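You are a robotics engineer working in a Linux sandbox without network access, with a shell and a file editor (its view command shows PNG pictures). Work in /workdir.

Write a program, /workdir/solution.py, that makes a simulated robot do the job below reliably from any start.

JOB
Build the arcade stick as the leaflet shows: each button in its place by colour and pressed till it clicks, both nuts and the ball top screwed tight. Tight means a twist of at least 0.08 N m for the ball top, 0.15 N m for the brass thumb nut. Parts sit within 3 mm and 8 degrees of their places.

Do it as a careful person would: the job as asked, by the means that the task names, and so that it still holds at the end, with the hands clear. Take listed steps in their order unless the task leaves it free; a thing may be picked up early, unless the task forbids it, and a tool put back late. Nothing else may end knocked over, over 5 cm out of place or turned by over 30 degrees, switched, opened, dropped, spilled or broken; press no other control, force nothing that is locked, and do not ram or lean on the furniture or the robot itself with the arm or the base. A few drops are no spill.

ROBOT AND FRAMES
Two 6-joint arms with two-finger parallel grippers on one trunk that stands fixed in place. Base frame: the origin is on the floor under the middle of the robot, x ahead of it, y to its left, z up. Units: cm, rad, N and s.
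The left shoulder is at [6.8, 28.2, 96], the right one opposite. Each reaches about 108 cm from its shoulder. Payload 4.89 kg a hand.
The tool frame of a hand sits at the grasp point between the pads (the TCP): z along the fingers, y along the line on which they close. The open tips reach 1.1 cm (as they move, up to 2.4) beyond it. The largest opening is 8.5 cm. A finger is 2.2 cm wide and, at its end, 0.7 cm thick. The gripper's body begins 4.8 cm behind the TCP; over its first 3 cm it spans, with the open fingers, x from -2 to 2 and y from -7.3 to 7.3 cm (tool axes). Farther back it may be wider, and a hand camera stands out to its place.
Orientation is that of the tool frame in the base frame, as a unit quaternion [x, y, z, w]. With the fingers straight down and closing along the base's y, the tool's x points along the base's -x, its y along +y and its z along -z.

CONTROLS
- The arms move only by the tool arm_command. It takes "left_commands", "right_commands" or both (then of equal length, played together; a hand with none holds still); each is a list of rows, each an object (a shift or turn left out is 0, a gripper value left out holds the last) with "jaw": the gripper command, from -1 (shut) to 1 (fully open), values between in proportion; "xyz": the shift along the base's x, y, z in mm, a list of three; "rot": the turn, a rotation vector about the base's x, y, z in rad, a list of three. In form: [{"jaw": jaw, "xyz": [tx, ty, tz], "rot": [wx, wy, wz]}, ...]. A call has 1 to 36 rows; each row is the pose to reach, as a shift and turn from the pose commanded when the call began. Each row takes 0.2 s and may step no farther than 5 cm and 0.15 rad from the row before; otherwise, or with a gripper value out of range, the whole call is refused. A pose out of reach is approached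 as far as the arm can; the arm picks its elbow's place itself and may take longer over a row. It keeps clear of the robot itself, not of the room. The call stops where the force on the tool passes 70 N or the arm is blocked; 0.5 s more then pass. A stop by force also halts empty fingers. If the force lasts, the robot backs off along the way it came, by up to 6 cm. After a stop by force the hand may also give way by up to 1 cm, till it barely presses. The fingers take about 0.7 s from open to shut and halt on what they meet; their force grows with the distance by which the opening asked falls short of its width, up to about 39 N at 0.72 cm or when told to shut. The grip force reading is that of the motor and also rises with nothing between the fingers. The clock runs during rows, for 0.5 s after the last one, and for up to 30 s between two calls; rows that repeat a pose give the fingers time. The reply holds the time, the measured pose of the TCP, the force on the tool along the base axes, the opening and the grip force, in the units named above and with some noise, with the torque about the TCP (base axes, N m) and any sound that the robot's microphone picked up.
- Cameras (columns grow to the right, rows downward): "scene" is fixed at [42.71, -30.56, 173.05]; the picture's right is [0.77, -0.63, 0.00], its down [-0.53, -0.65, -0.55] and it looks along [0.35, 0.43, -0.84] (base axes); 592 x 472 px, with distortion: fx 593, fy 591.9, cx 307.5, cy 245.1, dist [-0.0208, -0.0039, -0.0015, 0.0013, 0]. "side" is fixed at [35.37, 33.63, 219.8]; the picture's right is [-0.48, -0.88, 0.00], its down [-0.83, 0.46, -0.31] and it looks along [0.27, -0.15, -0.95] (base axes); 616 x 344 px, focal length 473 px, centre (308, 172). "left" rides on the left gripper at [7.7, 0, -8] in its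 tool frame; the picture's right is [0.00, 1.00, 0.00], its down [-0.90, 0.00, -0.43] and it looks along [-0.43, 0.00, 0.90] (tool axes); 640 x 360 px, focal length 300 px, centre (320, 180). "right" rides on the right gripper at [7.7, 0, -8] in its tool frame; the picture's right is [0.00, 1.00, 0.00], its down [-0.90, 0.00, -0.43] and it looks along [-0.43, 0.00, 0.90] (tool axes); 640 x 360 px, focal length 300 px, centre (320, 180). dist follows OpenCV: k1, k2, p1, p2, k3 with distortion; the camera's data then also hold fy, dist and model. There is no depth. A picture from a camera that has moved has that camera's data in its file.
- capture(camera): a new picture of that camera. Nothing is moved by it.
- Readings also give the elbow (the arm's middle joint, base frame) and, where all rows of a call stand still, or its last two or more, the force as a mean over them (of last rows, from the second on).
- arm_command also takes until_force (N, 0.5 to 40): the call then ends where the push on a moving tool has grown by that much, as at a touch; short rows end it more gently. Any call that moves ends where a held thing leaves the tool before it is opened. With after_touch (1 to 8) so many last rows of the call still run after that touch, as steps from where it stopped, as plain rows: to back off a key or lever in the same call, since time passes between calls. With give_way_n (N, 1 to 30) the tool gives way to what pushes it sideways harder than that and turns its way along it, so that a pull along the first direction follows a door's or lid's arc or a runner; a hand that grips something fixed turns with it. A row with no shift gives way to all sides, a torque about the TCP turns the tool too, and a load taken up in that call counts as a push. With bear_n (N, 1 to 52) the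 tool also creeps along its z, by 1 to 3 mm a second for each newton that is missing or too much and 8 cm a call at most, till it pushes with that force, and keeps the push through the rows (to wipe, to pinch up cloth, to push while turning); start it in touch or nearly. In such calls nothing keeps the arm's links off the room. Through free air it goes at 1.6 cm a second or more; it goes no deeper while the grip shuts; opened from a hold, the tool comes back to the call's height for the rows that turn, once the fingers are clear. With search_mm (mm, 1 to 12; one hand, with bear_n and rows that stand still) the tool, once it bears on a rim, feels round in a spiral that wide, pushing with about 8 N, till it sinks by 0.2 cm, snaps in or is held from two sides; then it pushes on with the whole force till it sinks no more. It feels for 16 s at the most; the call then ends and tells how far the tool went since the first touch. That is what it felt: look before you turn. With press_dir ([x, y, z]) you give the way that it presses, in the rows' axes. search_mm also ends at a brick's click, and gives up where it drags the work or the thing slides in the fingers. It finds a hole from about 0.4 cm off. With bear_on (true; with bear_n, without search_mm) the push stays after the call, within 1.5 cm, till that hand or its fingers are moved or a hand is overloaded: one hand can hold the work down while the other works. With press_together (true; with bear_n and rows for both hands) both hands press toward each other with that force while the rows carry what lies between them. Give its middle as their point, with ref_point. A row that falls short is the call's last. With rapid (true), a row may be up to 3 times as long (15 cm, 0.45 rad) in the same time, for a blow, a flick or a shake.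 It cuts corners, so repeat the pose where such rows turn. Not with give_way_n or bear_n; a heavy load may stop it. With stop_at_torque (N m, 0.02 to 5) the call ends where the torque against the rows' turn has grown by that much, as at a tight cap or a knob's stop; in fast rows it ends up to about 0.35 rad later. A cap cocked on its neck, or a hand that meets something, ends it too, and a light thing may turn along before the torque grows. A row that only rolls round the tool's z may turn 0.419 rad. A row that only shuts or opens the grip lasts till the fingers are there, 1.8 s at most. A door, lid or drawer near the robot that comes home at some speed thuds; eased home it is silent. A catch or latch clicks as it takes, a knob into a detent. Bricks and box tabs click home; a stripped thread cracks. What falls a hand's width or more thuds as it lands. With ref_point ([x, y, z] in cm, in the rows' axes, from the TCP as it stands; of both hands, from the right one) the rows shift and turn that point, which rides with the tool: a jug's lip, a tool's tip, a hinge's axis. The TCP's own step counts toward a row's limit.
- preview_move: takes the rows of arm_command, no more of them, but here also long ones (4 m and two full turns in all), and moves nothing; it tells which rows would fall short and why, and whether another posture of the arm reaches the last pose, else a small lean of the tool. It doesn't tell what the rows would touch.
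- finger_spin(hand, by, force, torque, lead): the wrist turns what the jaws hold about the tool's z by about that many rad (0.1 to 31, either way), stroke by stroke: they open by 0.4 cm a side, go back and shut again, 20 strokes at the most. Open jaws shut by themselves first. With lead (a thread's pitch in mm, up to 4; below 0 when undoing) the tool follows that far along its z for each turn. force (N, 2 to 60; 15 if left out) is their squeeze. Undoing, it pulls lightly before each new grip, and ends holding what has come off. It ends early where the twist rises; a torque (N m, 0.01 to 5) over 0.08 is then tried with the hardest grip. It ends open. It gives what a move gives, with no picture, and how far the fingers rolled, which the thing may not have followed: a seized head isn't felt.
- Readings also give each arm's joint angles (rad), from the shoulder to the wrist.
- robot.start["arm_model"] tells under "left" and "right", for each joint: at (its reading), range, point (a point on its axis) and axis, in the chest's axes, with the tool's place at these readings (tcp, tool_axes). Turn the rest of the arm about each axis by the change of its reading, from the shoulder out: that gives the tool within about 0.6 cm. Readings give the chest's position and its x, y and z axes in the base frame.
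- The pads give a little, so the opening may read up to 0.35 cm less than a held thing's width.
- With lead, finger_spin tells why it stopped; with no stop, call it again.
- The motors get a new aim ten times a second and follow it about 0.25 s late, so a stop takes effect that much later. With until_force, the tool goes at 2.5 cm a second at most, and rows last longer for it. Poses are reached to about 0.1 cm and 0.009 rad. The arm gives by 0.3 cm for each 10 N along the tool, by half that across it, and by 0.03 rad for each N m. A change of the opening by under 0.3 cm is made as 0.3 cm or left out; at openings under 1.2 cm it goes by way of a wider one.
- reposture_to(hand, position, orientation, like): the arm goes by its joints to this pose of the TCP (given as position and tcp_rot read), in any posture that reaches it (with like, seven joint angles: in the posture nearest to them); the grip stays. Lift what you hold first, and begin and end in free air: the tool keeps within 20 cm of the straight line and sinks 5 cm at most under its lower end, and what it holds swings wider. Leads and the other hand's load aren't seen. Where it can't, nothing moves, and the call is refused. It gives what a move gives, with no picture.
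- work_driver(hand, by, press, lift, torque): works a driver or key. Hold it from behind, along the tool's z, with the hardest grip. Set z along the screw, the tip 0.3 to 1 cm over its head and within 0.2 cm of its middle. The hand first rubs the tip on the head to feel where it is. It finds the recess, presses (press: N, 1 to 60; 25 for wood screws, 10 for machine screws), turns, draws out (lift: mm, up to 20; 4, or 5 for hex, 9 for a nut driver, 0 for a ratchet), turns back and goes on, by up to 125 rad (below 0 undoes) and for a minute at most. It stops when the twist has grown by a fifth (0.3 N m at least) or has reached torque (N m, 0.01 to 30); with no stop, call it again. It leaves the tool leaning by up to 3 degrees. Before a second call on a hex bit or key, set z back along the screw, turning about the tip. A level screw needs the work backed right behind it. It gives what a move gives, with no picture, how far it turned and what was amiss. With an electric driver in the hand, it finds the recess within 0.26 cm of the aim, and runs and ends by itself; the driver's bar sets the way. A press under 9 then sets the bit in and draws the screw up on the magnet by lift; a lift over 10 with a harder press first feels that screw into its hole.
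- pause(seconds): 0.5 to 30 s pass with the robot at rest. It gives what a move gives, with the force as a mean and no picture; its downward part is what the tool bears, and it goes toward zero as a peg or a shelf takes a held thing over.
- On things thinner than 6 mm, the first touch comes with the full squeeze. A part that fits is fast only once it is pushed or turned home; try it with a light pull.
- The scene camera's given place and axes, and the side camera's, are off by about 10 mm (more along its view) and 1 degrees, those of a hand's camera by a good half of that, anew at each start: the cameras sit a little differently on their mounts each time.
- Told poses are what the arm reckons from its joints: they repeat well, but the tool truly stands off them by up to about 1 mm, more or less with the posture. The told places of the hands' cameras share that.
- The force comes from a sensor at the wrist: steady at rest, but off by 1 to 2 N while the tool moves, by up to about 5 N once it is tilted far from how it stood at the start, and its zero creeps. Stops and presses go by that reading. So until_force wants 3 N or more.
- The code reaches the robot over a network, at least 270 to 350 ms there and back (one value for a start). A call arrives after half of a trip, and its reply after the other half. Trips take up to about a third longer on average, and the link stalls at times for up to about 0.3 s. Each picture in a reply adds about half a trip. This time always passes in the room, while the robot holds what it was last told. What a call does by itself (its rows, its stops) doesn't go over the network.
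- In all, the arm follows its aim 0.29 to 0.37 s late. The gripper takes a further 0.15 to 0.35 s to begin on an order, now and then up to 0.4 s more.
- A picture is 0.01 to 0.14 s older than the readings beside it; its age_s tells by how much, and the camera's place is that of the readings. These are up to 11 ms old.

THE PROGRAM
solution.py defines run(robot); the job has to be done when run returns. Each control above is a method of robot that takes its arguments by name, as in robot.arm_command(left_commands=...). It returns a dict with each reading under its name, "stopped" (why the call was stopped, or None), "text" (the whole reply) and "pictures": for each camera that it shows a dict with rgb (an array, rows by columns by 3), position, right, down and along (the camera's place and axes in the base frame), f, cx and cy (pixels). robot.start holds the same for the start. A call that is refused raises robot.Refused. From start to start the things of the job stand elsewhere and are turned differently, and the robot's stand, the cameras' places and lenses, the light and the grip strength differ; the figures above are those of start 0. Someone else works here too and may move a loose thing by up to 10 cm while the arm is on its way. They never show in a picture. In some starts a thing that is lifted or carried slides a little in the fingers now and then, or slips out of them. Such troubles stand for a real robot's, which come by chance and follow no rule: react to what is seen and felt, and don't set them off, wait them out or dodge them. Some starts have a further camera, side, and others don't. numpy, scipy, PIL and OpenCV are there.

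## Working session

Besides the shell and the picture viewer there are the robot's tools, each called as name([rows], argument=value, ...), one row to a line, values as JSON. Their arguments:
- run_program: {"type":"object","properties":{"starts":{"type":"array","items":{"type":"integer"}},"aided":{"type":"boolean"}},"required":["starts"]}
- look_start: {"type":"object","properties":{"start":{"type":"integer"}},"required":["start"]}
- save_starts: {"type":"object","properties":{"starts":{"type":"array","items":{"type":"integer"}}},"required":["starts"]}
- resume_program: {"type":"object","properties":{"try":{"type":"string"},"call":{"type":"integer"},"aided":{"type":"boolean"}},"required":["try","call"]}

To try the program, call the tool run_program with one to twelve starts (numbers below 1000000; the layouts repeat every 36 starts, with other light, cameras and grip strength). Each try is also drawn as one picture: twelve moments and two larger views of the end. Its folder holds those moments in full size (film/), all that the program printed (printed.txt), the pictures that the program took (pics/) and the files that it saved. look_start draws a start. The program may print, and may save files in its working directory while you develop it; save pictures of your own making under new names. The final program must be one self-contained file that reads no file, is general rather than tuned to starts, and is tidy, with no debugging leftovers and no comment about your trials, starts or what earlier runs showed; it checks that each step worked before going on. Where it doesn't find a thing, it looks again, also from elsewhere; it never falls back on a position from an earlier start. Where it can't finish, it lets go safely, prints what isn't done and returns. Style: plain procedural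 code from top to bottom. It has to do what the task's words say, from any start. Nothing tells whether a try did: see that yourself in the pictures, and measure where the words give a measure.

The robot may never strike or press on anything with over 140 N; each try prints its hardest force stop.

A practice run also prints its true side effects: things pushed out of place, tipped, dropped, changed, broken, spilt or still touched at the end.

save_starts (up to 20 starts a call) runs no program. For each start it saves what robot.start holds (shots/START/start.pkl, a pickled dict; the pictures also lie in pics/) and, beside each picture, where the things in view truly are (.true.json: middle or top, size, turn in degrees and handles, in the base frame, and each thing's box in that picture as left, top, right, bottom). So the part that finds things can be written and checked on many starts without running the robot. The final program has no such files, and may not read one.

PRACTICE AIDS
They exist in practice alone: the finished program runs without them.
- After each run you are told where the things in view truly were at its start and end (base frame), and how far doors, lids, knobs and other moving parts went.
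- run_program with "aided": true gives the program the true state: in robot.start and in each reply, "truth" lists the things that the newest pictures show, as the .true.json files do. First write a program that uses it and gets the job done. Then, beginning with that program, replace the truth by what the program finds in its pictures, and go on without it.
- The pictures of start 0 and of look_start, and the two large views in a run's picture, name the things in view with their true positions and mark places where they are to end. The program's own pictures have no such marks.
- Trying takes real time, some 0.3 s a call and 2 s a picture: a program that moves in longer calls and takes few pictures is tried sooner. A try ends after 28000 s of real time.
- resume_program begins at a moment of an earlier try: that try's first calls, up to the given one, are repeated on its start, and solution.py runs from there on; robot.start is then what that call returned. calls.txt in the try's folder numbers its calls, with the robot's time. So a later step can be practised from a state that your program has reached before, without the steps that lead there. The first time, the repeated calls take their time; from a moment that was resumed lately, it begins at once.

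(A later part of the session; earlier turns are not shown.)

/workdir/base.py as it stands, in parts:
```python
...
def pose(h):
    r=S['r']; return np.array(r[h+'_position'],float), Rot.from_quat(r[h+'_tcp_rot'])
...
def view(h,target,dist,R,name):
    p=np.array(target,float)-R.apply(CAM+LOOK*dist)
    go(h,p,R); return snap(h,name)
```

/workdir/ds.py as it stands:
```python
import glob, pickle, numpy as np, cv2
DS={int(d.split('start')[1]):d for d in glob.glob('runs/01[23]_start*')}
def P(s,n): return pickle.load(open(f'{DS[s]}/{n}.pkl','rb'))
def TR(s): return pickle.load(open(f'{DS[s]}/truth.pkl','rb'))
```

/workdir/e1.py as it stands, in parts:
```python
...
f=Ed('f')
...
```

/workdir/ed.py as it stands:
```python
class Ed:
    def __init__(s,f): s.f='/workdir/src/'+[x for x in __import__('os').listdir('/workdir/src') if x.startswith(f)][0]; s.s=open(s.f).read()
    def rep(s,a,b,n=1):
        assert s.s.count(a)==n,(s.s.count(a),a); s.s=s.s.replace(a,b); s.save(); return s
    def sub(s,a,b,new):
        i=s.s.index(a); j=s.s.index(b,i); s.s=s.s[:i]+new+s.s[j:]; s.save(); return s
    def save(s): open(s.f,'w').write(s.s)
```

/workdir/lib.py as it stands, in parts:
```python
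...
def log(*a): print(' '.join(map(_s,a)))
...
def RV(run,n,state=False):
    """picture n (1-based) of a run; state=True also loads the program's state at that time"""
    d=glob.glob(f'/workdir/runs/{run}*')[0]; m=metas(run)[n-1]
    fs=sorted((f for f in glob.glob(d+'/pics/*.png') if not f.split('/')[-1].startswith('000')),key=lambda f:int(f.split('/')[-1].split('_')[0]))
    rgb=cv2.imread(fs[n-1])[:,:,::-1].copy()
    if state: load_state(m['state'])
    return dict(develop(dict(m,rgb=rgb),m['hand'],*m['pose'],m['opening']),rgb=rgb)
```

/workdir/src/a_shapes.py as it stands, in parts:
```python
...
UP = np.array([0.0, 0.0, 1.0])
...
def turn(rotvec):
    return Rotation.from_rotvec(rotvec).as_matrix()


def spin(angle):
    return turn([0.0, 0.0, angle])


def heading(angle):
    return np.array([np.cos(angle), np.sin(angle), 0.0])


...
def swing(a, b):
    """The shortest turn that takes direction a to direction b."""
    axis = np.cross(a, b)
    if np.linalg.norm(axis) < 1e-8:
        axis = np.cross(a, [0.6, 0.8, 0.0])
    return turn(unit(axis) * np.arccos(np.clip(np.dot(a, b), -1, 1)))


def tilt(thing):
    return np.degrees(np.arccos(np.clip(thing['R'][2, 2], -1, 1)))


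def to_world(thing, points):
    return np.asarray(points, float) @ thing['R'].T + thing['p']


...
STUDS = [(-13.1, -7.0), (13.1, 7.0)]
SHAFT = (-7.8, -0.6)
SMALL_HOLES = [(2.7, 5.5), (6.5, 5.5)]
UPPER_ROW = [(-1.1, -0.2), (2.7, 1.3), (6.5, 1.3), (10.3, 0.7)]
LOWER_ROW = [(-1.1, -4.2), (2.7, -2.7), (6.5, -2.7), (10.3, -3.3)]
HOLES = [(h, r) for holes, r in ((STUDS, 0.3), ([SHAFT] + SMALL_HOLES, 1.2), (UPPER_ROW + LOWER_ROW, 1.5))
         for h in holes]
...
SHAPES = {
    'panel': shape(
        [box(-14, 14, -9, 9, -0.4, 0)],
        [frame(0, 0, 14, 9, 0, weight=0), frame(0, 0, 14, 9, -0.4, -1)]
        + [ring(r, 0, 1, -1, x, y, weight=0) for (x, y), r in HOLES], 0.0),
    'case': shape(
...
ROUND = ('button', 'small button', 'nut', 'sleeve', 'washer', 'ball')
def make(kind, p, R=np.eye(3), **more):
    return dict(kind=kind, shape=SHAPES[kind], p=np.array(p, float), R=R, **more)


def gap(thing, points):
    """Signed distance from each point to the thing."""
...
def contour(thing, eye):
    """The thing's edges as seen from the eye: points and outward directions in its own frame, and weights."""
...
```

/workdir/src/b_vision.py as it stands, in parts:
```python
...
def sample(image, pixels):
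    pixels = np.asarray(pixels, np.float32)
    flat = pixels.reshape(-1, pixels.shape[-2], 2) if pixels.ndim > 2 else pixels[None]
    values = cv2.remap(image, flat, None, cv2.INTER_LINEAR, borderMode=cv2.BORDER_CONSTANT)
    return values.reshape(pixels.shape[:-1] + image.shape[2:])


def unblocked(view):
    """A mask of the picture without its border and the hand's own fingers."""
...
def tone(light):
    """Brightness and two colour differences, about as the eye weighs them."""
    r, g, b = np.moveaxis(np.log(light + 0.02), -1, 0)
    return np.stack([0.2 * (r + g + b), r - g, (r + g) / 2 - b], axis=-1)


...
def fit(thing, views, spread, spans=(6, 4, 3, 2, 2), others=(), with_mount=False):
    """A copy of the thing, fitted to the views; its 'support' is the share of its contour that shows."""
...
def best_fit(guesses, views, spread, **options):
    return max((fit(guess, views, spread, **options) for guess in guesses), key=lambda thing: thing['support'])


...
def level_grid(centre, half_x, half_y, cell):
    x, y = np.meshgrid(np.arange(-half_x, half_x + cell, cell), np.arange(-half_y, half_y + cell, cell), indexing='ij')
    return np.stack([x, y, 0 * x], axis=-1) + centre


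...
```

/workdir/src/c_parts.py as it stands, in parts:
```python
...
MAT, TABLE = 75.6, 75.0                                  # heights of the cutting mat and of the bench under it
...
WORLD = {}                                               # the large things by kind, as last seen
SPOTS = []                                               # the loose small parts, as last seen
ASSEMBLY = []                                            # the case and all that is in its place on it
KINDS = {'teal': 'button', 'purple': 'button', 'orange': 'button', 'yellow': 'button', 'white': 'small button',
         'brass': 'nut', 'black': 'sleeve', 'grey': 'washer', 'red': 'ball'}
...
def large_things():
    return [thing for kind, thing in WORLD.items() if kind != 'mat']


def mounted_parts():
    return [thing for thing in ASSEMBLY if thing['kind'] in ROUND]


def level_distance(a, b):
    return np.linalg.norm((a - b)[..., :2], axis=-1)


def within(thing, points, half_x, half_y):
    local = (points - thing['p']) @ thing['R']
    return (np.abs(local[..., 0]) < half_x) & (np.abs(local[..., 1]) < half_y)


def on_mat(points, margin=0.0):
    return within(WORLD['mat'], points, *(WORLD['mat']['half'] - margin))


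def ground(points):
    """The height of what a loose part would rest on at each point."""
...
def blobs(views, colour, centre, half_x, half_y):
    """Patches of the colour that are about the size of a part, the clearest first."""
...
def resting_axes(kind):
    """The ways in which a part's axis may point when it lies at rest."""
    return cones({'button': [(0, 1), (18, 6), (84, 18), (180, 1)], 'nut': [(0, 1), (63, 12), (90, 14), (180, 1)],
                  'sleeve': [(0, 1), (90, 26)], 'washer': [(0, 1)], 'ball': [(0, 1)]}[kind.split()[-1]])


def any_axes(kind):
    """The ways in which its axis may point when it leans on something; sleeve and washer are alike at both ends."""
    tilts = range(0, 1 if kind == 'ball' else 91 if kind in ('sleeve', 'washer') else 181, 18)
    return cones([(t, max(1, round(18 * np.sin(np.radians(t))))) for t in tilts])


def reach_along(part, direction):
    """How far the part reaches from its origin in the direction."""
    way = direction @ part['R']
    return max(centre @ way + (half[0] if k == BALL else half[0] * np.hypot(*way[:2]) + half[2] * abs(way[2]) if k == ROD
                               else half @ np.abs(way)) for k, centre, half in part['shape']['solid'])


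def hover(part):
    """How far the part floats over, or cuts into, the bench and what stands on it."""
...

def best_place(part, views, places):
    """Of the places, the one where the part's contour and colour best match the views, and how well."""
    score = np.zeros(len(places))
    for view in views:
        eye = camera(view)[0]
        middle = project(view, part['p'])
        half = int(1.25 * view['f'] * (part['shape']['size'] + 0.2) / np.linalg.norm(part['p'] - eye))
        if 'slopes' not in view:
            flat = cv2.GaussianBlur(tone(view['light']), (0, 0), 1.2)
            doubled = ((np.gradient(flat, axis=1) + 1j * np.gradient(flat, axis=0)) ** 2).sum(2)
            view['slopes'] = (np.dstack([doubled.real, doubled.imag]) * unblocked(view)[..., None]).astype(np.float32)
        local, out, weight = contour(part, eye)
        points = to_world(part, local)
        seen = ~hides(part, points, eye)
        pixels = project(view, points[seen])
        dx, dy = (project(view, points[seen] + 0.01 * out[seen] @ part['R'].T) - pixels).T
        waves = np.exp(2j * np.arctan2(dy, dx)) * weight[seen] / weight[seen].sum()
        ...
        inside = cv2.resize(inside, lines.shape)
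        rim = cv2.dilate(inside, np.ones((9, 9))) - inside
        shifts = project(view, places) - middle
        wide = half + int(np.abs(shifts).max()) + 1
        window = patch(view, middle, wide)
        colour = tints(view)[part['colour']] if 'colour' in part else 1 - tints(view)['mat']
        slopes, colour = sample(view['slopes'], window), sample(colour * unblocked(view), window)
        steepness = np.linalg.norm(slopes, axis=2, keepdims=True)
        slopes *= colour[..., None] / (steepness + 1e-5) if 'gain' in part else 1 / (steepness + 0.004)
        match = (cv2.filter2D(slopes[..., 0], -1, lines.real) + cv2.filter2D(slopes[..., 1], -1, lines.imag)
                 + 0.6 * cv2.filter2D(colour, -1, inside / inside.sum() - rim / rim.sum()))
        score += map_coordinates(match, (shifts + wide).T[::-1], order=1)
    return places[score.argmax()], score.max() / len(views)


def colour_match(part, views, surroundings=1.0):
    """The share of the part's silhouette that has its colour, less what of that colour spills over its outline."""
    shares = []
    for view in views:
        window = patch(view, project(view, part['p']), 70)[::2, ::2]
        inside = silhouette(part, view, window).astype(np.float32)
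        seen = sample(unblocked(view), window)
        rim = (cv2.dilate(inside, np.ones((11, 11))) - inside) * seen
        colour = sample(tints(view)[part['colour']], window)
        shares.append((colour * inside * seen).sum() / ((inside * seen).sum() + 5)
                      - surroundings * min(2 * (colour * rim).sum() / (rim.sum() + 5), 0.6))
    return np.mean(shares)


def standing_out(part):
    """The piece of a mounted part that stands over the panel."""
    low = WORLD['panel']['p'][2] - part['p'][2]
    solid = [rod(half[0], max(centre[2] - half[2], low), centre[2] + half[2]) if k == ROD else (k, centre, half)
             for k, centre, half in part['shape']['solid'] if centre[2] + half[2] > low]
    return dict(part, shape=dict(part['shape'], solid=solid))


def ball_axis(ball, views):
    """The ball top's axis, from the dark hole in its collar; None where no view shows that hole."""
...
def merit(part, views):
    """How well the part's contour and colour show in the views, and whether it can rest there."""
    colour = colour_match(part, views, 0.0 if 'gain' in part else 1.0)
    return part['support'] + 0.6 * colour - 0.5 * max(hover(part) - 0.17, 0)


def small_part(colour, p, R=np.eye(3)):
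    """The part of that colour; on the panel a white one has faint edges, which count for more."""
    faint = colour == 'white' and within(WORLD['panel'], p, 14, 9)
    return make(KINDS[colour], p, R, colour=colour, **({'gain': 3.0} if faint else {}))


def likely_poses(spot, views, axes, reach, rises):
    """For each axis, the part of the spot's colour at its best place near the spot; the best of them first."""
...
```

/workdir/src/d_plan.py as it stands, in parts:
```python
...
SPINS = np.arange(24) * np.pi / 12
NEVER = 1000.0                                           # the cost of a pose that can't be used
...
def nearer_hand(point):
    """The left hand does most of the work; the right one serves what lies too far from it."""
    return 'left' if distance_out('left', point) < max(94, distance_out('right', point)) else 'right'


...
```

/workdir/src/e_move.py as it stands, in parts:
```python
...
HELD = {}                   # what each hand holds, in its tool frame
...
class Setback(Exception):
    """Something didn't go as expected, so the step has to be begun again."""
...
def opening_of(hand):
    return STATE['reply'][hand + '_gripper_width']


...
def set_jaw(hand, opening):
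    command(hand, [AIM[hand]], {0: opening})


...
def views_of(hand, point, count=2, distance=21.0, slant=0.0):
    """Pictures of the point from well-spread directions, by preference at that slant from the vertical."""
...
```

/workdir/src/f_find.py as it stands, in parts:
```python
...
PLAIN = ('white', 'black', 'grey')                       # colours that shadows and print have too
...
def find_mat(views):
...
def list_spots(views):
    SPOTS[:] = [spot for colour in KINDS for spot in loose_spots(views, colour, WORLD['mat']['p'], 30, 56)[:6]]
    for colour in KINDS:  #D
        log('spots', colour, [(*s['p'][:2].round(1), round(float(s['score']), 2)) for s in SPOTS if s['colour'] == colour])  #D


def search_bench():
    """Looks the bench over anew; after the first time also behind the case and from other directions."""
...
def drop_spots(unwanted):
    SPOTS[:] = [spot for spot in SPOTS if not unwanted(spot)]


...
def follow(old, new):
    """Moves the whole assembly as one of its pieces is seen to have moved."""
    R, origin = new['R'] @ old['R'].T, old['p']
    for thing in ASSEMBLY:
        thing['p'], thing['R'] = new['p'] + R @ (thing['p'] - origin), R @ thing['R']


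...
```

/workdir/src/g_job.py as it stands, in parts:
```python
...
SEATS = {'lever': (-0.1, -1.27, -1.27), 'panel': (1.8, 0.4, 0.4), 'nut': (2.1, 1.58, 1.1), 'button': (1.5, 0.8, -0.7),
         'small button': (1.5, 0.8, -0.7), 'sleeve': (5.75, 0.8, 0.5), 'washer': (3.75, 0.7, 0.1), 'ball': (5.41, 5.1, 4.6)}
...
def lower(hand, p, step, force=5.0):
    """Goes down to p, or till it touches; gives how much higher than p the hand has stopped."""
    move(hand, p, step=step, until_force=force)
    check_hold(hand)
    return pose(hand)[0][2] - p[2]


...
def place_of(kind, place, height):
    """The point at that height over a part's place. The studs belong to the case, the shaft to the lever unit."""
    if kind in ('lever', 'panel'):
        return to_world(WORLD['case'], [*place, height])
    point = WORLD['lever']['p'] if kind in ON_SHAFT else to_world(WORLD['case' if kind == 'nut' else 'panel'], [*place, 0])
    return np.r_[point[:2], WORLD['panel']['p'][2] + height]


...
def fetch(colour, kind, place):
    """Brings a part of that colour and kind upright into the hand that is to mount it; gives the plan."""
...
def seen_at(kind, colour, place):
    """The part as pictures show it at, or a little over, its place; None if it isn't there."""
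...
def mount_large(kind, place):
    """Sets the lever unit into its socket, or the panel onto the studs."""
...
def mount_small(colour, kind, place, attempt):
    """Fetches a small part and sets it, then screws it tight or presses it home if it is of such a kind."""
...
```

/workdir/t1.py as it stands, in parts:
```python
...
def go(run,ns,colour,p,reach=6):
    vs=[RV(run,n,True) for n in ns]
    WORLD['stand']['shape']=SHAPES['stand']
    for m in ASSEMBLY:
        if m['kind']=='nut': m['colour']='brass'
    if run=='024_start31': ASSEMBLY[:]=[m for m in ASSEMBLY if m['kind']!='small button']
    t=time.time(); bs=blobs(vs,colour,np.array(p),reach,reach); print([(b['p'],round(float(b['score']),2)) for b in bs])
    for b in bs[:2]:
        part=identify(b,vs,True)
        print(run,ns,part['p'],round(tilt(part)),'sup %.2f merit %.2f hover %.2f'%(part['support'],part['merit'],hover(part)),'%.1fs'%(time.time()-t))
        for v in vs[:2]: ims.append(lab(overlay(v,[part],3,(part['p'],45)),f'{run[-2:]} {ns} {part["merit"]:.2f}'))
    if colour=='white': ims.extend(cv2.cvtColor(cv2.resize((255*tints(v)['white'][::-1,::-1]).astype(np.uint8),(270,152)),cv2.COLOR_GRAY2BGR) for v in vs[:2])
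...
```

View /workdir/v/a.png

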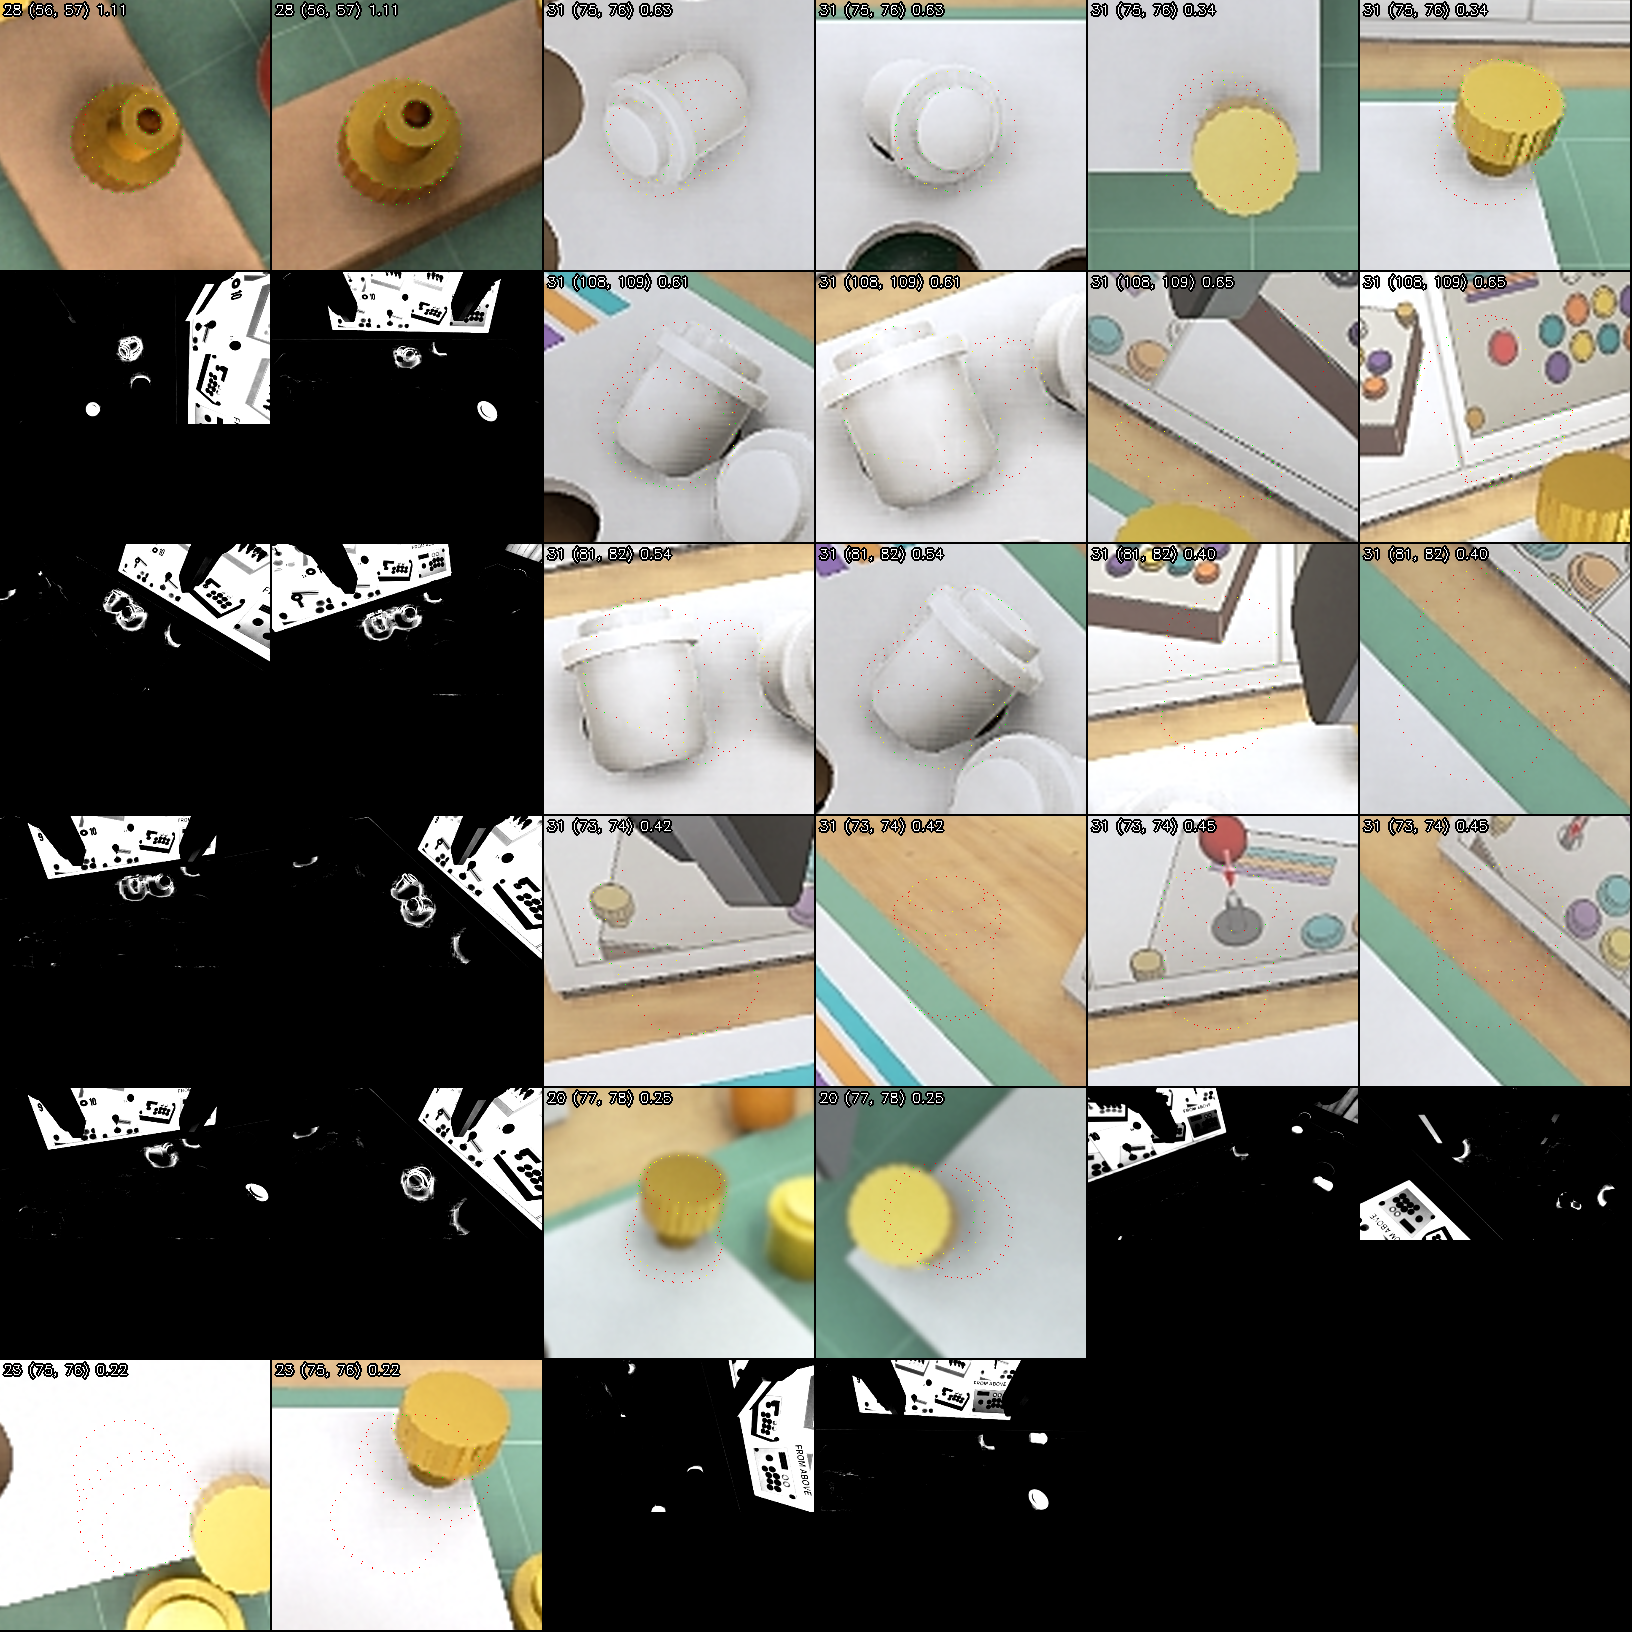

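```bash
cd /workdir && cat > t2.py <<'EOF'
from lib import *
import sys
def load(run,ns):
    vs=[RV(run,n,True) for n in ns]
    WORLD['stand']['shape']=SHAPES['stand']
    for m in ASSEMBLY:
        if m['kind']=='nut': m['colour']='brass'
    ASSEMBLY[:]=[m for m in ASSEMBLY if m['kind']!='small button']
    return vs
src=open('src/c_parts.py').read(); i=src.index('def best_place'); base=src[i:src.index('def colour_match')]
variants={'now':base,
 'plain':base.replace("colour[..., None] / (steepness + 1e-5) if 'gain' in part else 1 / (steepness + 0.004)","1/(steepness+0.0004)"),
 'hp':base.replace("flat = cv2.GaussianBlur(tone(view['light']), (0, 0), 1.2)","flat = cv2.GaussianBlur(tone(view['light']), (0, 0), 0.9)-cv2.GaussianBlur(tone(view['light']), (0, 0), 3)").replace("colour[..., None] / (steepness + 1e-5) if 'gain' in part else 1 / (steepness + 0.004)","1/(steepness+0.0001)"),
 'hpmask':base.replace("flat = cv2.GaussianBlur(tone(view['light']), (0, 0), 1.2)","flat = cv2.GaussianBlur(tone(view['light']), (0, 0), 0.9)-cv2.GaussianBlur(tone(view['light']), (0, 0), 3)").replace("colour[..., None] / (steepness + 1e-5) if 'gain' in part else 1 / (steepness + 0.004)","cv2.dilate(colour,np.ones((5,5)))[...,None]/(steepness+0.0001)").replace("+ 0.6 * cv2","+ 0.15 * cv2"),
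 'lowcol':base.replace("+ 0.6 * cv2","+ 0.15 * cv2")}
for name,code in variants.items():
    exec(code)
    for ns,p in (((75,76),[86,13.25,83.4]),((108,109),[86.25,16.5,83.4]),((108,109),[86.,13,83.4]),((81,82),[86.25,16.75,83.4]),((75,76,74),[86,13.25,83.4])):
        vs=load('024_start31',ns); others=large_things()+mounted_parts(); t=time.time()
        gs=likely_poses(make('spot',p,colour='white'),vs,any_axes('button'),1.6,np.arange(-2.1,1.6,.3))
        fs=[fit(g,vs,[.3,.3,.3,.2,.2,.2],(5,4,3,3,2,2),others) for g in gs[:50]]
        o=np.argsort([-f['support'] for f in fs])[:3]
        print(name,ns,[(int(k),round(float(fs[k]['support']),2)) for k in o],fs[o[0]]['p'],fs[o[0]]['R'][:,2],'%.1fs'%(time.time()-t))
EOF
python3 t2.py
```

```text
now (75, 76) [(13, 0.4), (18, 0.4), (16, 0.39)] [86.46 13.32 81.89] [ 0.71  0.27 -0.65] 3.9s
now (108, 109) [(20, 0.64), (18, 0.35), (48, 0.35)] [86.98 17.28 81.84] [0.79 0.   0.61] 4.7s
now (108, 109) [(7, 0.39), (23, 0.38), (13, 0.38)] [86.26 13.24 81.27] [-0.52  0.17  0.84] 4.4s
now (81, 82) [(37, 0.37), (23, 0.34), (46, 0.32)] [87.39 18.03 80.89] [0.81 0.04 0.59] 4.5s
now (75, 76, 74) [(6, 0.42), (9, 0.41), (11, 0.4)] [86.49 13.25 81.81] [ 0.65  0.37 -0.66] 5.8s
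plain (75, 76) [(13, 0.4), (18, 0.4), (16, 0.39)] [86.46 13.32 81.89] [ 0.71  0.27 -0.65] 3.3s
plain (108, 109) [(20, 0.64), (18, 0.35), (48, 0.35)] [86.98 17.28 81.84] [0.79 0.   0.61] 4.3s
plain (108, 109) [(7, 0.39), (23, 0.38), (13, 0.38)] [86.26 13.24 81.27] [-0.52  0.17  0.84] 4.3s
plain (81, 82) [(37, 0.37), (23, 0.34), (46, 0.32)] [87.39 18.03 80.89] [0.81 0.04 0.59] 4.5s
plain (75, 76, 74) [(6, 0.42), (9, 0.41), (11, 0.4)] [86.49 13.25 81.81] [ 0.65  0.37 -0.66] 6.0s
hp (75, 76) [(13, 0.4), (18, 0.4), (16, 0.39)] [86.46 13.32 81.89] [ 0.71  0.27 -0.65] 3.3s
hp (108, 109) [(20, 0.64), (18, 0.35), (48, 0.35)] [86.98 17.28 81.84] [0.79 0.   0.61] 4.4s
hp (108, 109) [(7, 0.39), (23, 0.38), (13, 0.38)] [86.26 13.24 81.27] [-0.52  0.17  0.84] 4.3s
hp (81, 82) [(37, 0.37), (23, 0.34), (46, 0.32)] [87.39 18.03 80.89] [0.81 0.04 0.59] 4.2s
hp (75, 76, 74) [(6, 0.42), (9, 0.41), (11, 0.4)] [86.49 13.25 81.81] [ 0.65  0.37 -0.66] 5.9s
hpmask (75, 76) [(13, 0.4), (18, 0.4), (16, 0.39)] [86.46 13.32 81.89] [ 0.71  0.27 -0.65] 3.5s
hpmask (108, 109) [(20, 0.64), (18, 0.35), (48, 0.35)] [86.98 17.28 81.84] [0.79 0.   0.61] 4.7s
hpmask (108, 109) [(7, 0.39), (23, 0.38), (13, 0.38)] [86.26 13.24 81.27] [-0.52  0.17  0.84] 4.2s
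hpmask (81, 82) [(37, 0.37), (23, 0.34), (46, 0.32)] [87.39 18.03 80.89] [0.81 0.04 0.59] 4.1s
hpmask (75, 76, 74) [(6, 0.42), (9, 0.41), (11, 0.4)] [86.49 13.25 81.81] [ 0.65  0.37 -0.66] 5.7s
lowcol (75, 76) [(13, 0.4), (18, 0.4), (16, 0.39)] [86.46 13.32 81.89] [ 0.71  0.27 -0.65] 3.7s
lowcol (108, 109) [(20, 0.64), (18, 0.35), (48, 0.35)] [86.98 17.28 81.84] [0.79 0.   0.61] 4.6s
lowcol (108, 109) [(7, 0.39), (23, 0.38), (13, 0.38)] [86.26 13.24 81.27] [-0.52  0.17  0.84] 4.7s
lowcol (81, 82) [(37, 0.37), (23, 0.34), (46, 0.32)] [87.39 18.03 80.89] [0.81 0.04 0.59] 4.6s
lowcol (75, 76, 74) [(6, 0.42), (9, 0.41), (11, 0.4)] [86.49 13.25 81.81] [ 0.65  0.37 -0.66] 6.2s
```

```bash
cd /workdir && sed -i 's/    exec(code)/    exec(code,sys.modules["lib"].__dict__)/; s/for name,code in variants.items():/for name,code in list(variants.items())[1:]:/' t2.py && python3 t2.py
```

```text
plain (75, 76) [(17, 0.58), (22, 0.46), (41, 0.45)] [86.44 13.24 82.02] [-0.69 -0.43  0.58] 3.6s
plain (108, 109) [(8, 0.38), (18, 0.37), (19, 0.35)] [86.41 17.02 82.57] [0.77 0.02 0.64] 4.7s
plain (108, 109) [(1, 0.43), (5, 0.4), (3, 0.4)] [86.82 13.54 81.54] [-0.76  0.08  0.64] 4.6s
plain (81, 82) [(0, 0.4), (25, 0.39), (23, 0.37)] [86.52 17.05 82.56] [0.66 0.02 0.75] 4.8s
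plain (75, 76, 74) [(6, 0.59), (3, 0.42), (14, 0.42)] [86.45 13.23 81.98] [-0.69 -0.43  0.59] 6.0s
hp (75, 76) [(0, 0.58), (11, 0.44), (3, 0.43)] [86.45 13.24 81.98] [-0.69 -0.43  0.57] 3.5s
hp (108, 109) [(7, 0.64), (12, 0.37), (15, 0.37)] [86.99 17.29 81.84] [0.79 0.   0.61] 4.7s
hp (108, 109) [(1, 0.57), (6, 0.47), (37, 0.39)] [86.67 13.4  81.78] [-0.75  0.05  0.66] 4.9s
hp (81, 82) [(3, 0.45), (0, 0.39), (16, 0.37)] [86.79 17.   82.14] [0.77 0.02 0.64] 5.0s
hp (75, 76, 74) [(1, 0.59), (0, 0.42), (2, 0.41)] [86.45 13.23 81.98] [-0.69 -0.43  0.59] 6.1s
hpmask (75, 76) [(0, 0.58), (7, 0.47), (3, 0.44)] [86.45 13.24 81.91] [-0.7  -0.44  0.57] 3.6s
hpmask (108, 109) [(17, 0.61), (0, 0.54), (14, 0.4)] [87.01 17.28 81.77] [0.81 0.01 0.59] 4.7s
hpmask (108, 109) [(4, 0.4), (14, 0.39), (3, 0.38)] [86.53 13.76 81.65] [ 0.48  0.25 -0.84] 4.6s
hpmask (81, 82) [(0, 0.45), (1, 0.4), (25, 0.39)] [87.01 17.3  81.69] [0.81 0.05 0.59] 4.7s
hpmask (75, 76, 74) [(0, 0.58), (4, 0.42), (2, 0.41)] [86.46 13.24 81.94] [-0.7  -0.43  0.58] 5.5s
lowcol (75, 76) [(19, 0.43), (6, 0.42), (2, 0.42)] [86.49 13.26 81.6 ] [-0.82 -0.49  0.3 ] 3.3s
lowcol (108, 109) [(7, 0.41), (45, 0.37), (48, 0.36)] [86.98 17.24 81.33] [ 0.82 -0.04  0.58] 4.7s
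lowcol (108, 109) [(6, 0.39), (33, 0.38), (17, 0.37)] [86.26 13.24 81.27] [-0.52  0.17  0.84] 4.6s
lowcol (81, 82) [(41, 0.39), (9, 0.38), (14, 0.34)] [87.07 17.32 81.25] [ 0.51 -0.65 -0.56] 4.5s
lowcol (75, 76, 74) [(12, 0.42), (11, 0.4), (2, 0.39)] [86.49 13.25 81.81] [ 0.65  0.37 -0.66] 5.7s
```

```bash
cd /workdir && cat > e4.py <<'EOF'
from ed import Ed
c=Ed('c')
c.sub("        if 'slopes' not in view:","        local, out, weight = contour(part, eye)","")
c.rep("def best_place(",'''def edge_directions(view, faint):
    """The direction of the edge at each pixel, by its doubled angle; for faint edges without the soft shading."""
    if ('edges', faint) not in view:
        flat = tone(view['light'])
        flat = cv2.GaussianBlur(flat, (0, 0), 0.9 if faint else 1.2) - faint * cv2.GaussianBlur(flat, (0, 0), 3)
        doubled = ((np.gradient(flat, axis=1) + 1j * np.gradient(flat, axis=0)) ** 2).sum(2)
        doubled = unblocked(view) * doubled / (np.abs(doubled) + (0.0001 if faint else 0.004))
        view['edges', faint] = np.dstack([doubled.real, doubled.imag]).astype(np.float32)
    return view['edges', faint]


def best_place(''')
c.sub("        slopes, colour = sample(view['slopes']","        match = (cv2","""        slopes, colour = sample(edge_directions(view, 'gain' in part), window), sample(colour * unblocked(view), window)
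""")
c.rep("""    colour = colour_match(part, views, 0.0 if 'gain' in part else 1.0)
""","""    colour = colour_match(part, views, 0.0) + 0.25 if 'gain' in part else colour_match(part, views)
""")
i=c.s.index("def likely_poses(")
c.s=c.s[:i]+'''def likely_poses(spot, views, axes, rises):
    """For each axis, the part of the spot's colour at its best place near the spot; the best of them first."""
    level = level_grid(spot['p'] * [1, 1, 0], 1.6, 1.6, 0.1).reshape(-1, 3)
    floors = np.unique((np.unique(ground(level))[:, None] + rises).round(1))
    guesses = []
    for axis in axes:
        part = small_part(spot['colour'], spot['p'], swing(UP, axis))
        places = np.vstack([level + height * UP for height in floors + reach_along(part, -UP)])
        part['p'], part['merit'] = best_place(part, views, places)
        guesses.append(part)
    return sorted(guesses, key=lambda part: -part['merit'])


def neighbours(part):
    """Poses that are easily taken for the part's own: a little shifted or tipped, and a nut's head the other way round."""
    poses = [(part['p'] + 0.3 * way, part['R']) for way in np.vstack([np.eye(3), -np.eye(3)])]
    poses += [(part['p'], part['R'] @ turn(0.25 * heading(angle))) for angle in SPINS[::6]]
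    poses += [(to_world(part, [0, 0, 1.05]), part['R'] @ turn([np.pi, 0, 0]))] * (part['kind'] == 'nut')
    return [dict(part, p=p, R=R) for p, R in poses]


def identify(spot, views, sought):
    """How the part at the coloured spot most likely lies; a sought part may also lean on something or stick in a hole."""
    kind = KINDS[spot['colour']]
    others = large_things() + mounted_parts()
    fits = []

    def try_pose(guess, spread, spans, handicap):
        part = fit(guess, views, spread, spans, others)
        fits.append(dict(part, merit=merit(part, views) - handicap))
        fits.sort(key=lambda part: -part['merit'])

    guesses = likely_poses(spot, views, resting_axes(kind), [0, 1.2] if kind == 'washer' else [0])
    for guess in guesses[:4] + [part for part in guesses[4:] if tilt(part) < 1]:
        lean = 1e-4 if kind == 'ball' else 0.02 if tilt(guess) % 180 < 1 else 0.12
        try_pose(guess, [0.3, 0.3, 0.1] + [lean] * 3, (4, 3, 2, 2), 0.0)
    if sought and fits[0]['merit'] < 1.2:
        spread = [0.3] * 3 + [1e-4 if kind == 'ball' else 0.2] * 3
        rises = np.arange(-2.1 if within(WORLD['panel'], spot['p'], 14, 9) else 0, 1.6, 0.3)
        for guess in likely_poses(spot, views, any_axes(kind), rises)[:12]:
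            try_pose(guess, spread, (5, 4, 3, 3, 2, 2), 0.1)
        for guess in neighbours(fits[0]) * (kind != 'ball'):
            try_pose(guess, spread, (4, 3, 3, 2, 2), 0.1)
    part = fits[0]
    log('  identify', spot['colour'], spot['p'], [(round(tilt(f)), round(f['merit'], 2)) for f in fits[:3]])  #D
    axis = ball_axis(part, views) if kind == 'ball' else None
    if axis is not None:
        part['R'] = swing(UP, axis)
    return part
'''
c.save()

f=Ed('f')
f.sub("def loose_spots(","def list_spots(",'''def at_open_hole(point):
    holes = (to_world(WORLD['panel'], [*hole, 0]) for hole, _ in HOLES)
    return any(level_distance(point, hole) < 2.7 and all(level_distance(hole, part['p']) > 1 for part in mounted_parts())
               for hole in holes)


def loose_spots(views, colour, centre, half_x, half_y):
    """The coloured patches that aren't part of a large or mounted thing, the likeliest first."""
    spots = []
    for spot in blobs(views, colour, centre, half_x, half_y):
        p, dark = spot['p'], colour in ('black', 'grey')
        beside = [part for part in mounted_parts() if level_distance(p, part['p']) < 2.0]
        if any(not dark or spot['score'] < 0.35 or 'button' not in part['kind'] for part in beside):
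            continue
        if 'leaflet' in WORLD and gap(WORLD['leaflet'], p) < 1.0:
            continue
        at_lever = 'lever' in WORLD and within(WORLD['lever'], p, 4, 4) and not mounted_parts()
        if at_lever or within(WORLD['panel'], p, 14, 9):
            spot['score'] *= 0.6
        if colour in PLAIN and (at_lever or not on_mat(p, -2) or dark and at_open_hole(p)):
            spot['score'] *= 0.35
        if spot['score'] > (0.12 if colour in PLAIN else 0.2):
            spots.append(spot)
    return sorted(spots, key=lambda spot: -spot['score'])


''')
f.rep("WORLD['mat']['p'], 30, 56)[:6]]","WORLD['mat']['p'], 30, 56)[:8]]")
f.rep("""    find_mat(views)
    WORLD['case'] =""","""    find_mat(views)
    WORLD['stand'] = make('stand', WORLD['panel']['p'], WORLD['panel']['R'])
    WORLD['case'] =""")
f.sub("def inspect(","def follow(",'''def suspect(colour, point):
    """Notes that a part has come to lie about there, and that it is to be looked for before any other of its colour."""
    for spot in SPOTS:
        if spot['colour'] == colour:
            spot['rank'] = -2
    SPOTS.append(make('spot', np.r_[point[:2], ground(point) + 1.5], colour=colour, score=1.0, rank=2))


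def inspect(spot, rejected):
    """Looks at the spot from close by and renews what is known around it; gives the part that is there, or None."""
    views = views_of(nearer_hand(spot['p']), spot['p'], 3 if spot['colour'] == 'red' or spot.get('rank') == 2 else 2)
    drop_spots(lambda old: level_distance(old['p'], spot['p']) < 6)
    here = []
    for colour in KINDS:
        for new in loose_spots(views, colour, spot['p'], 13, 13)[:5]:
            if any(level_distance(old['p'], new['p']) < (2.3 if old['colour'] == colour else 1.5 * (old['kind'] != 'spot'))
                   for old in SPOTS + rejected):
                continue
            if level_distance(new['p'], spot['p']) < 6:
                here.append(dict(identify(new, views, colour == spot['colour']), score=new['score']))
            elif new['score'] > (0.15 if colour == spot['colour'] else 0.25):
                SPOTS.append(new)
    same = []
    for part in sorted((part for part in here if part['merit'] > 0.65), key=lambda part: -part['merit']):
        if part['kind'] == 'ball' and tilt(part) < 1 and within(WORLD['panel'], part['p'], 14, 9):
            # On the mat a ball top whose hole doesn't show stands on its collar; among the buttons it may lean.
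            part['R'] = spot['R'] if spot['kind'] == 'ball' else turn([0, 0.2, 0])
        drop_spots(lambda old: old['kind'] == 'spot' and level_distance(old['p'], part['p']) < 1.5)
        if all(level_distance(part['p'], other['p']) > 1.3 for other in SPOTS):
            SPOTS.append(part)
            same += [part] * (part['colour'] == spot['colour'])
    return min(same, key=lambda part: level_distance(part['p'], spot['p']) + 10 * (part['merit'] < 0.85), default=None)


def locate(colour):
    """A loose part of that colour, freshly measured."""
    for demand in (0.85, 0.65):
        rejected = []
        while len(rejected) < 8:
            spots = [spot for spot in SPOTS if spot['colour'] == colour]
            if not spots:
                break
            spot = max(spots, key=lambda spot: spot['score'] + (spot['kind'] != 'spot') + spot.get('rank', 0))
            part = inspect(spot, rejected)
            log('inspected', colour, spot['p'], part and (part['kind'], part['p'], round(tilt(part)), part['merit'], hover(part)))  #D
            if part and part['merit'] > demand:
                return part
            if part:
                drop_spots(lambda old: old is part)
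                SPOTS.append(make('spot', part['p'], colour=None, score=part['score']))
            if spot.get('rank') != 2:
                rejected.append(dict(spot, kind='spot'))
        if demand > 0.65:
            search_bench()
    raise Setback(f'no loose {colour} {KINDS[colour]} was found')


''')

d=Ed('d')
d.rep("FULL_STRETCH = 79.8\n","FULL_STRETCH = 79.8\nMISSED = []                                              # tool poses at which a grip has failed\n")
d.rep("def plan_move(",'''def rough_grips(part):
    """Grips from any side, also off the middle, for a part that lies too close to something for a proper one."""
    holds = []
    for yaw in SPINS[:12]:
        closing = heading(yaw + np.pi / 2)
        ahead, behind = reach_along(part, closing), reach_along(part, -closing)
        holds += [dict(point=part['p'] + closing * (ahead - behind) / 2 + off * heading(yaw), width=ahead + behind, depth=0.6,
                       frame=spin(yaw), spins=SPINS[::12], rough=1.0 + abs(off)) for off in (0.0, -0.8, 0.8)]
    return holds


def plan_move(''')
d.rep("""        too_high = corners[..., 2].min(1) + raised > point[2] - min(0.25, 0.4 * room)
""","""        lowest = corners[..., 2].mean(1) if kind == 'washer' else corners[..., 2].min(1)
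        too_high = lowest + raised > point[2] - min(0.25, 0.4 * room)
""")
d.rep("""        i = cost.argmin()
        if cost[i] >= best['cost']:
            continue
""","""        cost += sum(4 * (np.linalg.norm(p - p0, axis=1) < 1.5) * ((R * R0).sum((1, 2)) > 2.85) for p0, R0 in MISSED)
        i = cost.argmin()
        if cost[i] >= best['cost']:
            continue
""")
d.rep("""            best = dict(cost=cost[i] + swept[j], hand=hand, part=part, point=point, width=width, opening=opening, goal=goal,
""","""            best = dict(hold, cost=cost[i] + swept[j], hand=hand, part=part, opening=opening, goal=goal,
""")
d.rep("        room = point[2] - (ground(point) if kind in ROUND else MAT)\n","        room = max(point[2] - (ground(point) if kind in ROUND else MAT), 0.1)\n")

g=Ed('g')
g.sub("    if lower(hand, p, 0.4) > 0.25:","    HELD[hand]['p'][1]","""    MISSED.append((p, R))
    if lower(hand, p, 0.4) > 0.25:
        raise Setback(f'the fingers met something beside the {kind}')
    if kind == 'washer' and part['p'][2] < ground(part['p']) + 0.4:
        # Lying flat, it is caught only by finger tips that slide on what it lies on.
        lower(hand, p - 0.35 * UP, 0.05, 3.0)
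    set_jaw(hand, 0)
    log('  width', opening_of(hand), 'landing', pose(hand)[0] - p)  #D
    if not (1.0 if 'rough' in plan else width - 0.4) < opening_of(hand) < width + 0.25:
        raise Setback(f'the {kind} is not between the pads')
    MISSED.pop()
    p, R = pose(hand)
    HELD[hand] = dict(part, p=(seen['p'] - p) @ R, R=R.T @ seen['R'], width=opening_of(hand), opening=plan['opening'])
""")
g.rep("""    if kind == 'panel':
        WORLD.setdefault('stand', dict(part, kind='stand'))
""","")
g.rep("""    plans = []
    for hold, goal_tilt, goals, penalty in ways:
        if min((plan['cost'] for plan in plans), default=NEVER) > penalty + 5 * np.radians(slope - 96):
""","""    if part['kind'] in ROUND:
        ways += [(hold, 0.0, rests(part['R'])[:1], 25 * hold['rough']) for hold in rough_grips(part)]
    plans = []
    for hold, goal_tilt, goals, penalty in ways:
        if min((plan['cost'] for plan in plans), default=NEVER) > penalty + 5 * np.radians(max(slope - 96, 0)):
""")
g.rep("part['turn'] = -1","part['rank'] = -3")
g.rep("dict(placed, turn=1)","dict(placed, rank=1)")
g.rep("""def fetch(colour, kind, place):
    \"\"\"Brings a part of that colour and kind upright into the hand that is to mount it; gives the plan.\"\"\"
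""","""def fetch(colour, place):
    \"\"\"Brings a part of that colour upright into the hand that is to mount it; gives the plan.\"\"\"
    kind = KINDS[colour]
""")
g.rep("locate(colour, kind)","locate(colour)")
g.rep("fetch(colour, kind, place)","fetch(colour, place)")
g.rep("def seen_at(kind, colour, place):","def seen_at(colour, place):")
g.rep("""    point = place_of(kind, place, SEATS[kind][2])
    views = views_of(nearer_hand(point), point, 2, 19.0, 0.6)
    guesses = [make(kind, point + over * UP, colour=colour) for over in (0.0, 0.4)]
""","""    kind = KINDS[colour]
    point = place_of(kind, place, SEATS[kind][2])
    views = views_of(nearer_hand(point), point, 2, 19.0, 0.6)
    guesses = [small_part(colour, point + over * UP) for over in (0.0, 0.4)]
""")
g.rep("seen_at(kind, colour, place)","seen_at(colour, place)",2)
g.rep("def mount_small(colour, kind, place, attempt):","def mount_small(colour, place, attempt):")
g.rep("    seat = lambda: make(","    kind = KINDS[colour]\n    seat = lambda: make(")
g.rep("""            raise Setback(f'the {kind} is not seen down in its place')""","""            suspect(colour, seat()['p'])
            raise Setback(f'the {kind} is not seen down in its place')""")
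g.rep("""        SPOTS.append(make('spot', np.r_[part['p'][:2], ground(part['p']) + 1.5], colour=part['colour'], score=1.0))
""","""        suspect(part['colour'], part['p'])
""")
g.sub("    small = ([('yellow', 'nut'","def run(","""    small = [*zip(['brass'] * 2, STUDS), *zip(['white'] * 2, SMALL_HOLES),
             *zip(['teal', 'orange', 'yellow', 'purple'], UPPER_ROW), *zip(['purple', 'yellow', 'teal', 'orange'], LOWER_ROW),
             ('black', SHAFT), ('grey', SHAFT), ('red', SHAFT)]
    return listed + [(f'the {colour} {KINDS[colour]} at {place}', partial(mount_small, colour, place)) for colour, place in small]


""")
g.rep("lambda attempt: mount_large('lever', SHAFT)","lambda attempt: mount_large('lever', SHAFT)")
g.rep("failures < 5","failures < 8")
a=Ed('a')
a.rep("import numpy as np\nimport cv2\n","from functools import partial\n\nimport cv2\nimport numpy as np\n")
EOF
python3 e4.py; grep -n "'stand'" src/*.py | cut -c1-200
cat >> lib.py <<'EOF'
def upgrade():
    if 'stand' in WORLD: WORLD['stand']['shape']=SHAPES['stand']
    for m in ASSEMBLY+SPOTS:
        if m['kind']=='nut': m['colour']='brass'
def RVS(run,ns):
    vs=[RV(run,n,True) for n in ns]; upgrade(); return vs
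EOF
cat > t2.py <<'EOF'
from lib import *
import lib,re
# seen_at on every logged call, plus seated buttons in later pictures
def check(vs,colour,place):
    kind=KINDS[colour]; point=place_of(kind,place,SEATS[kind][2])
    others=[m for m in ASSEMBLY if not (m['kind']==kind and level_distance(m['p'],point)<1)]
    seen=best_fit([small_part(colour,point+o*UP) for o in (0,.4)],vs,[.15,.15,.2,1e-4,1e-4,1e-4],others=others)
    share=colour_match(dict(standing_out(seen),colour='dark' if kind in('sleeve','washer') else colour),vs,0.)
    return seen['p']-point,seen['support'],share
for d in sorted(glob.glob('runs/024*')):
    run=d[5:]; L=open(d+'/log.txt').read().split('\n'); pics=[]
    for l in L:
        if l.startswith('=='):
            m=re.match(r'== the (\w+) (.*) at \((.*), (.*)\) left',l)
            if m: colour='brass' if m[2]=='nut' else m[1]; place=(float(m[3]),float(m[4]))
        m=re.match(r'  \[pic (\d+)',l)
        if m: pics.append(int(m[1]))
        if l.startswith('  seen'):
            vs=RVS(run,pics[-2:]); r=check(vs,colour,place); print(run[-2:],colour,r[0],'%.2f %.2f'%r[1:],'   was',l[-10:])
            if colour=='black' and run[-2:]!='31':
                for c,pl in (('white',SMALL_HOLES[0]),('teal',UPPER_ROW[0]),('purple',LOWER_ROW[0])):
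                    r=check(vs,c,pl); print('      seated',c,r[0],'%.2f %.2f'%r[1:])
EOF
python3 t2.py | awk '!s[$1 $2 substr($NF,1,3) substr($(NF-1),1,3)]++'
```

```text
src/a_shapes.py:140:    'stand': shape([box(-11.65, -10.45, -7.45, 7.5, -2.6, -0.4), box(11.85, 13.05, -7.45, 7.5, -2.6, -0.4),
src/f_find.py:167:    WORLD['stand'] = make('stand', WORLD['panel']['p'], WORLD['panel']['R'])
src/f_find.py:301:    others = [other for other in large_things() + mounted_parts() if other is not thing and other['kind'] != 'stand']
20 brass [-0.01 -0.03  0.36] 0.09 0.01    was  0.09 0.00
20 brass [ 0.   -0.01 -0.06] 0.76 0.91    was  0.76 0.78
20 white [-0.05 -0.    0.29] 0.19 0.00    was  0.18 0.33
20 black [-0.01  0.02 -0.03] 0.09 0.35    was  0.09 0.35
      seated white [ 0.01  0.01 -0.01] 0.55 0.69
      seated teal [ 0.02  0.   -0.05] 0.61 0.82
      seated purple [ 0.02 -0.01 -0.05] 0.63 0.90
20 black [0.01 0.02 0.38] 0.08 0.40    was  0.08 0.40
      seated white [-0.01  0.01 -0.02] 0.44 0.74
      seated white [ 0.02 -0.06 -0.01] 0.41 0.49
      seated purple [ 0.02 -0.   -0.02] 0.57 0.88
20 black [ 0.02  0.   -0.04] 0.10 0.36    was  0.10 0.36
23 brass [ 0.06 -0.01  0.44] 0.12 0.02    was  0.12 0.00
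23 brass [-0.06  0.02 -0.02] 0.85 0.93    was  0.85 0.82
23 white [-0.01 -0.01  0.3 ] 0.24 0.00    was  0.19 0.37
23 black [-0.02 -0.04 -0.02] 0.15 0.56    was  0.15 0.56
      seated white [-0.01  0.04  0.32] 0.37 0.33
      seated teal [ 0.02  0.   -0.01] 0.79 0.87
      seated purple [ 0.03 -0.01 -0.02] 0.77 0.92
      seated teal [0.01 0.01 0.  ] 0.80 0.86
23 grey [ 0.11 -0.06  0.57] 0.08 0.40    was  0.08 0.40
23 grey [ 0.08 -0.04  0.58] 0.08 0.39    was  0.08 0.39
24 brass [ 0.02 -0.02  0.48] 0.10 0.00    was  0.10 0.00
24 brass [-0.14 -0.05 -0.02] 0.82 0.93    was  0.82 0.78
24 brass [ 0.03 -0.06  0.05] 0.15 0.16    was  0.15 0.16
28 brass [-0.01  0.02  0.36] 0.14 0.03    was  0.14 0.00
28 brass [-0.02 -0.04 -0.05] 0.82 0.94    was  0.82 0.79
30 brass [-0.02 -0.    0.48] 0.14 0.02    was  0.14 0.01
30 brass [-0.03  0.01 -0.02] 0.84 0.93    was  0.84 0.83
30 white [-0.02 -0.03  0.28] 0.25 0.00    was  0.20 0.38
30 teal [0.08 0.01 0.12] 0.21 0.00    was  0.21 0.00
30 black [-0.1  -0.11  0.46] 0.21 0.46    was  0.21 0.46
      seated white [ 0.03 -0.01  0.03] 0.70 0.52
30 black [-0.07  0.    0.44] 0.16 0.48    was  0.16 0.48
30 black [-0.02 -0.02  0.02] 0.80 0.92    was  0.80 0.92
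      seated white [-0.   -0.01  0.03] 0.69 0.57
30 grey [0.02 0.   0.36] 0.07 0.46    was  0.07 0.46
31 brass [0.02 0.01 0.39] 0.12 0.02    was  0.12 0.00
31 brass [-0.03 -0.01 -0.  ] 0.86 0.93    was  0.86 0.84
31 white [0.08 0.   0.12] 0.24 0.00    was  0.20 0.36
31 white [-0.09  0.03  0.06] 0.37 0.34    was  0.18 0.74
31 white [ 0.02 -0.07  0.37] 0.25 0.43    was  0.11 0.93
31 white [0.02 0.05 0.42] 0.28 0.43    was  0.11 0.88
```

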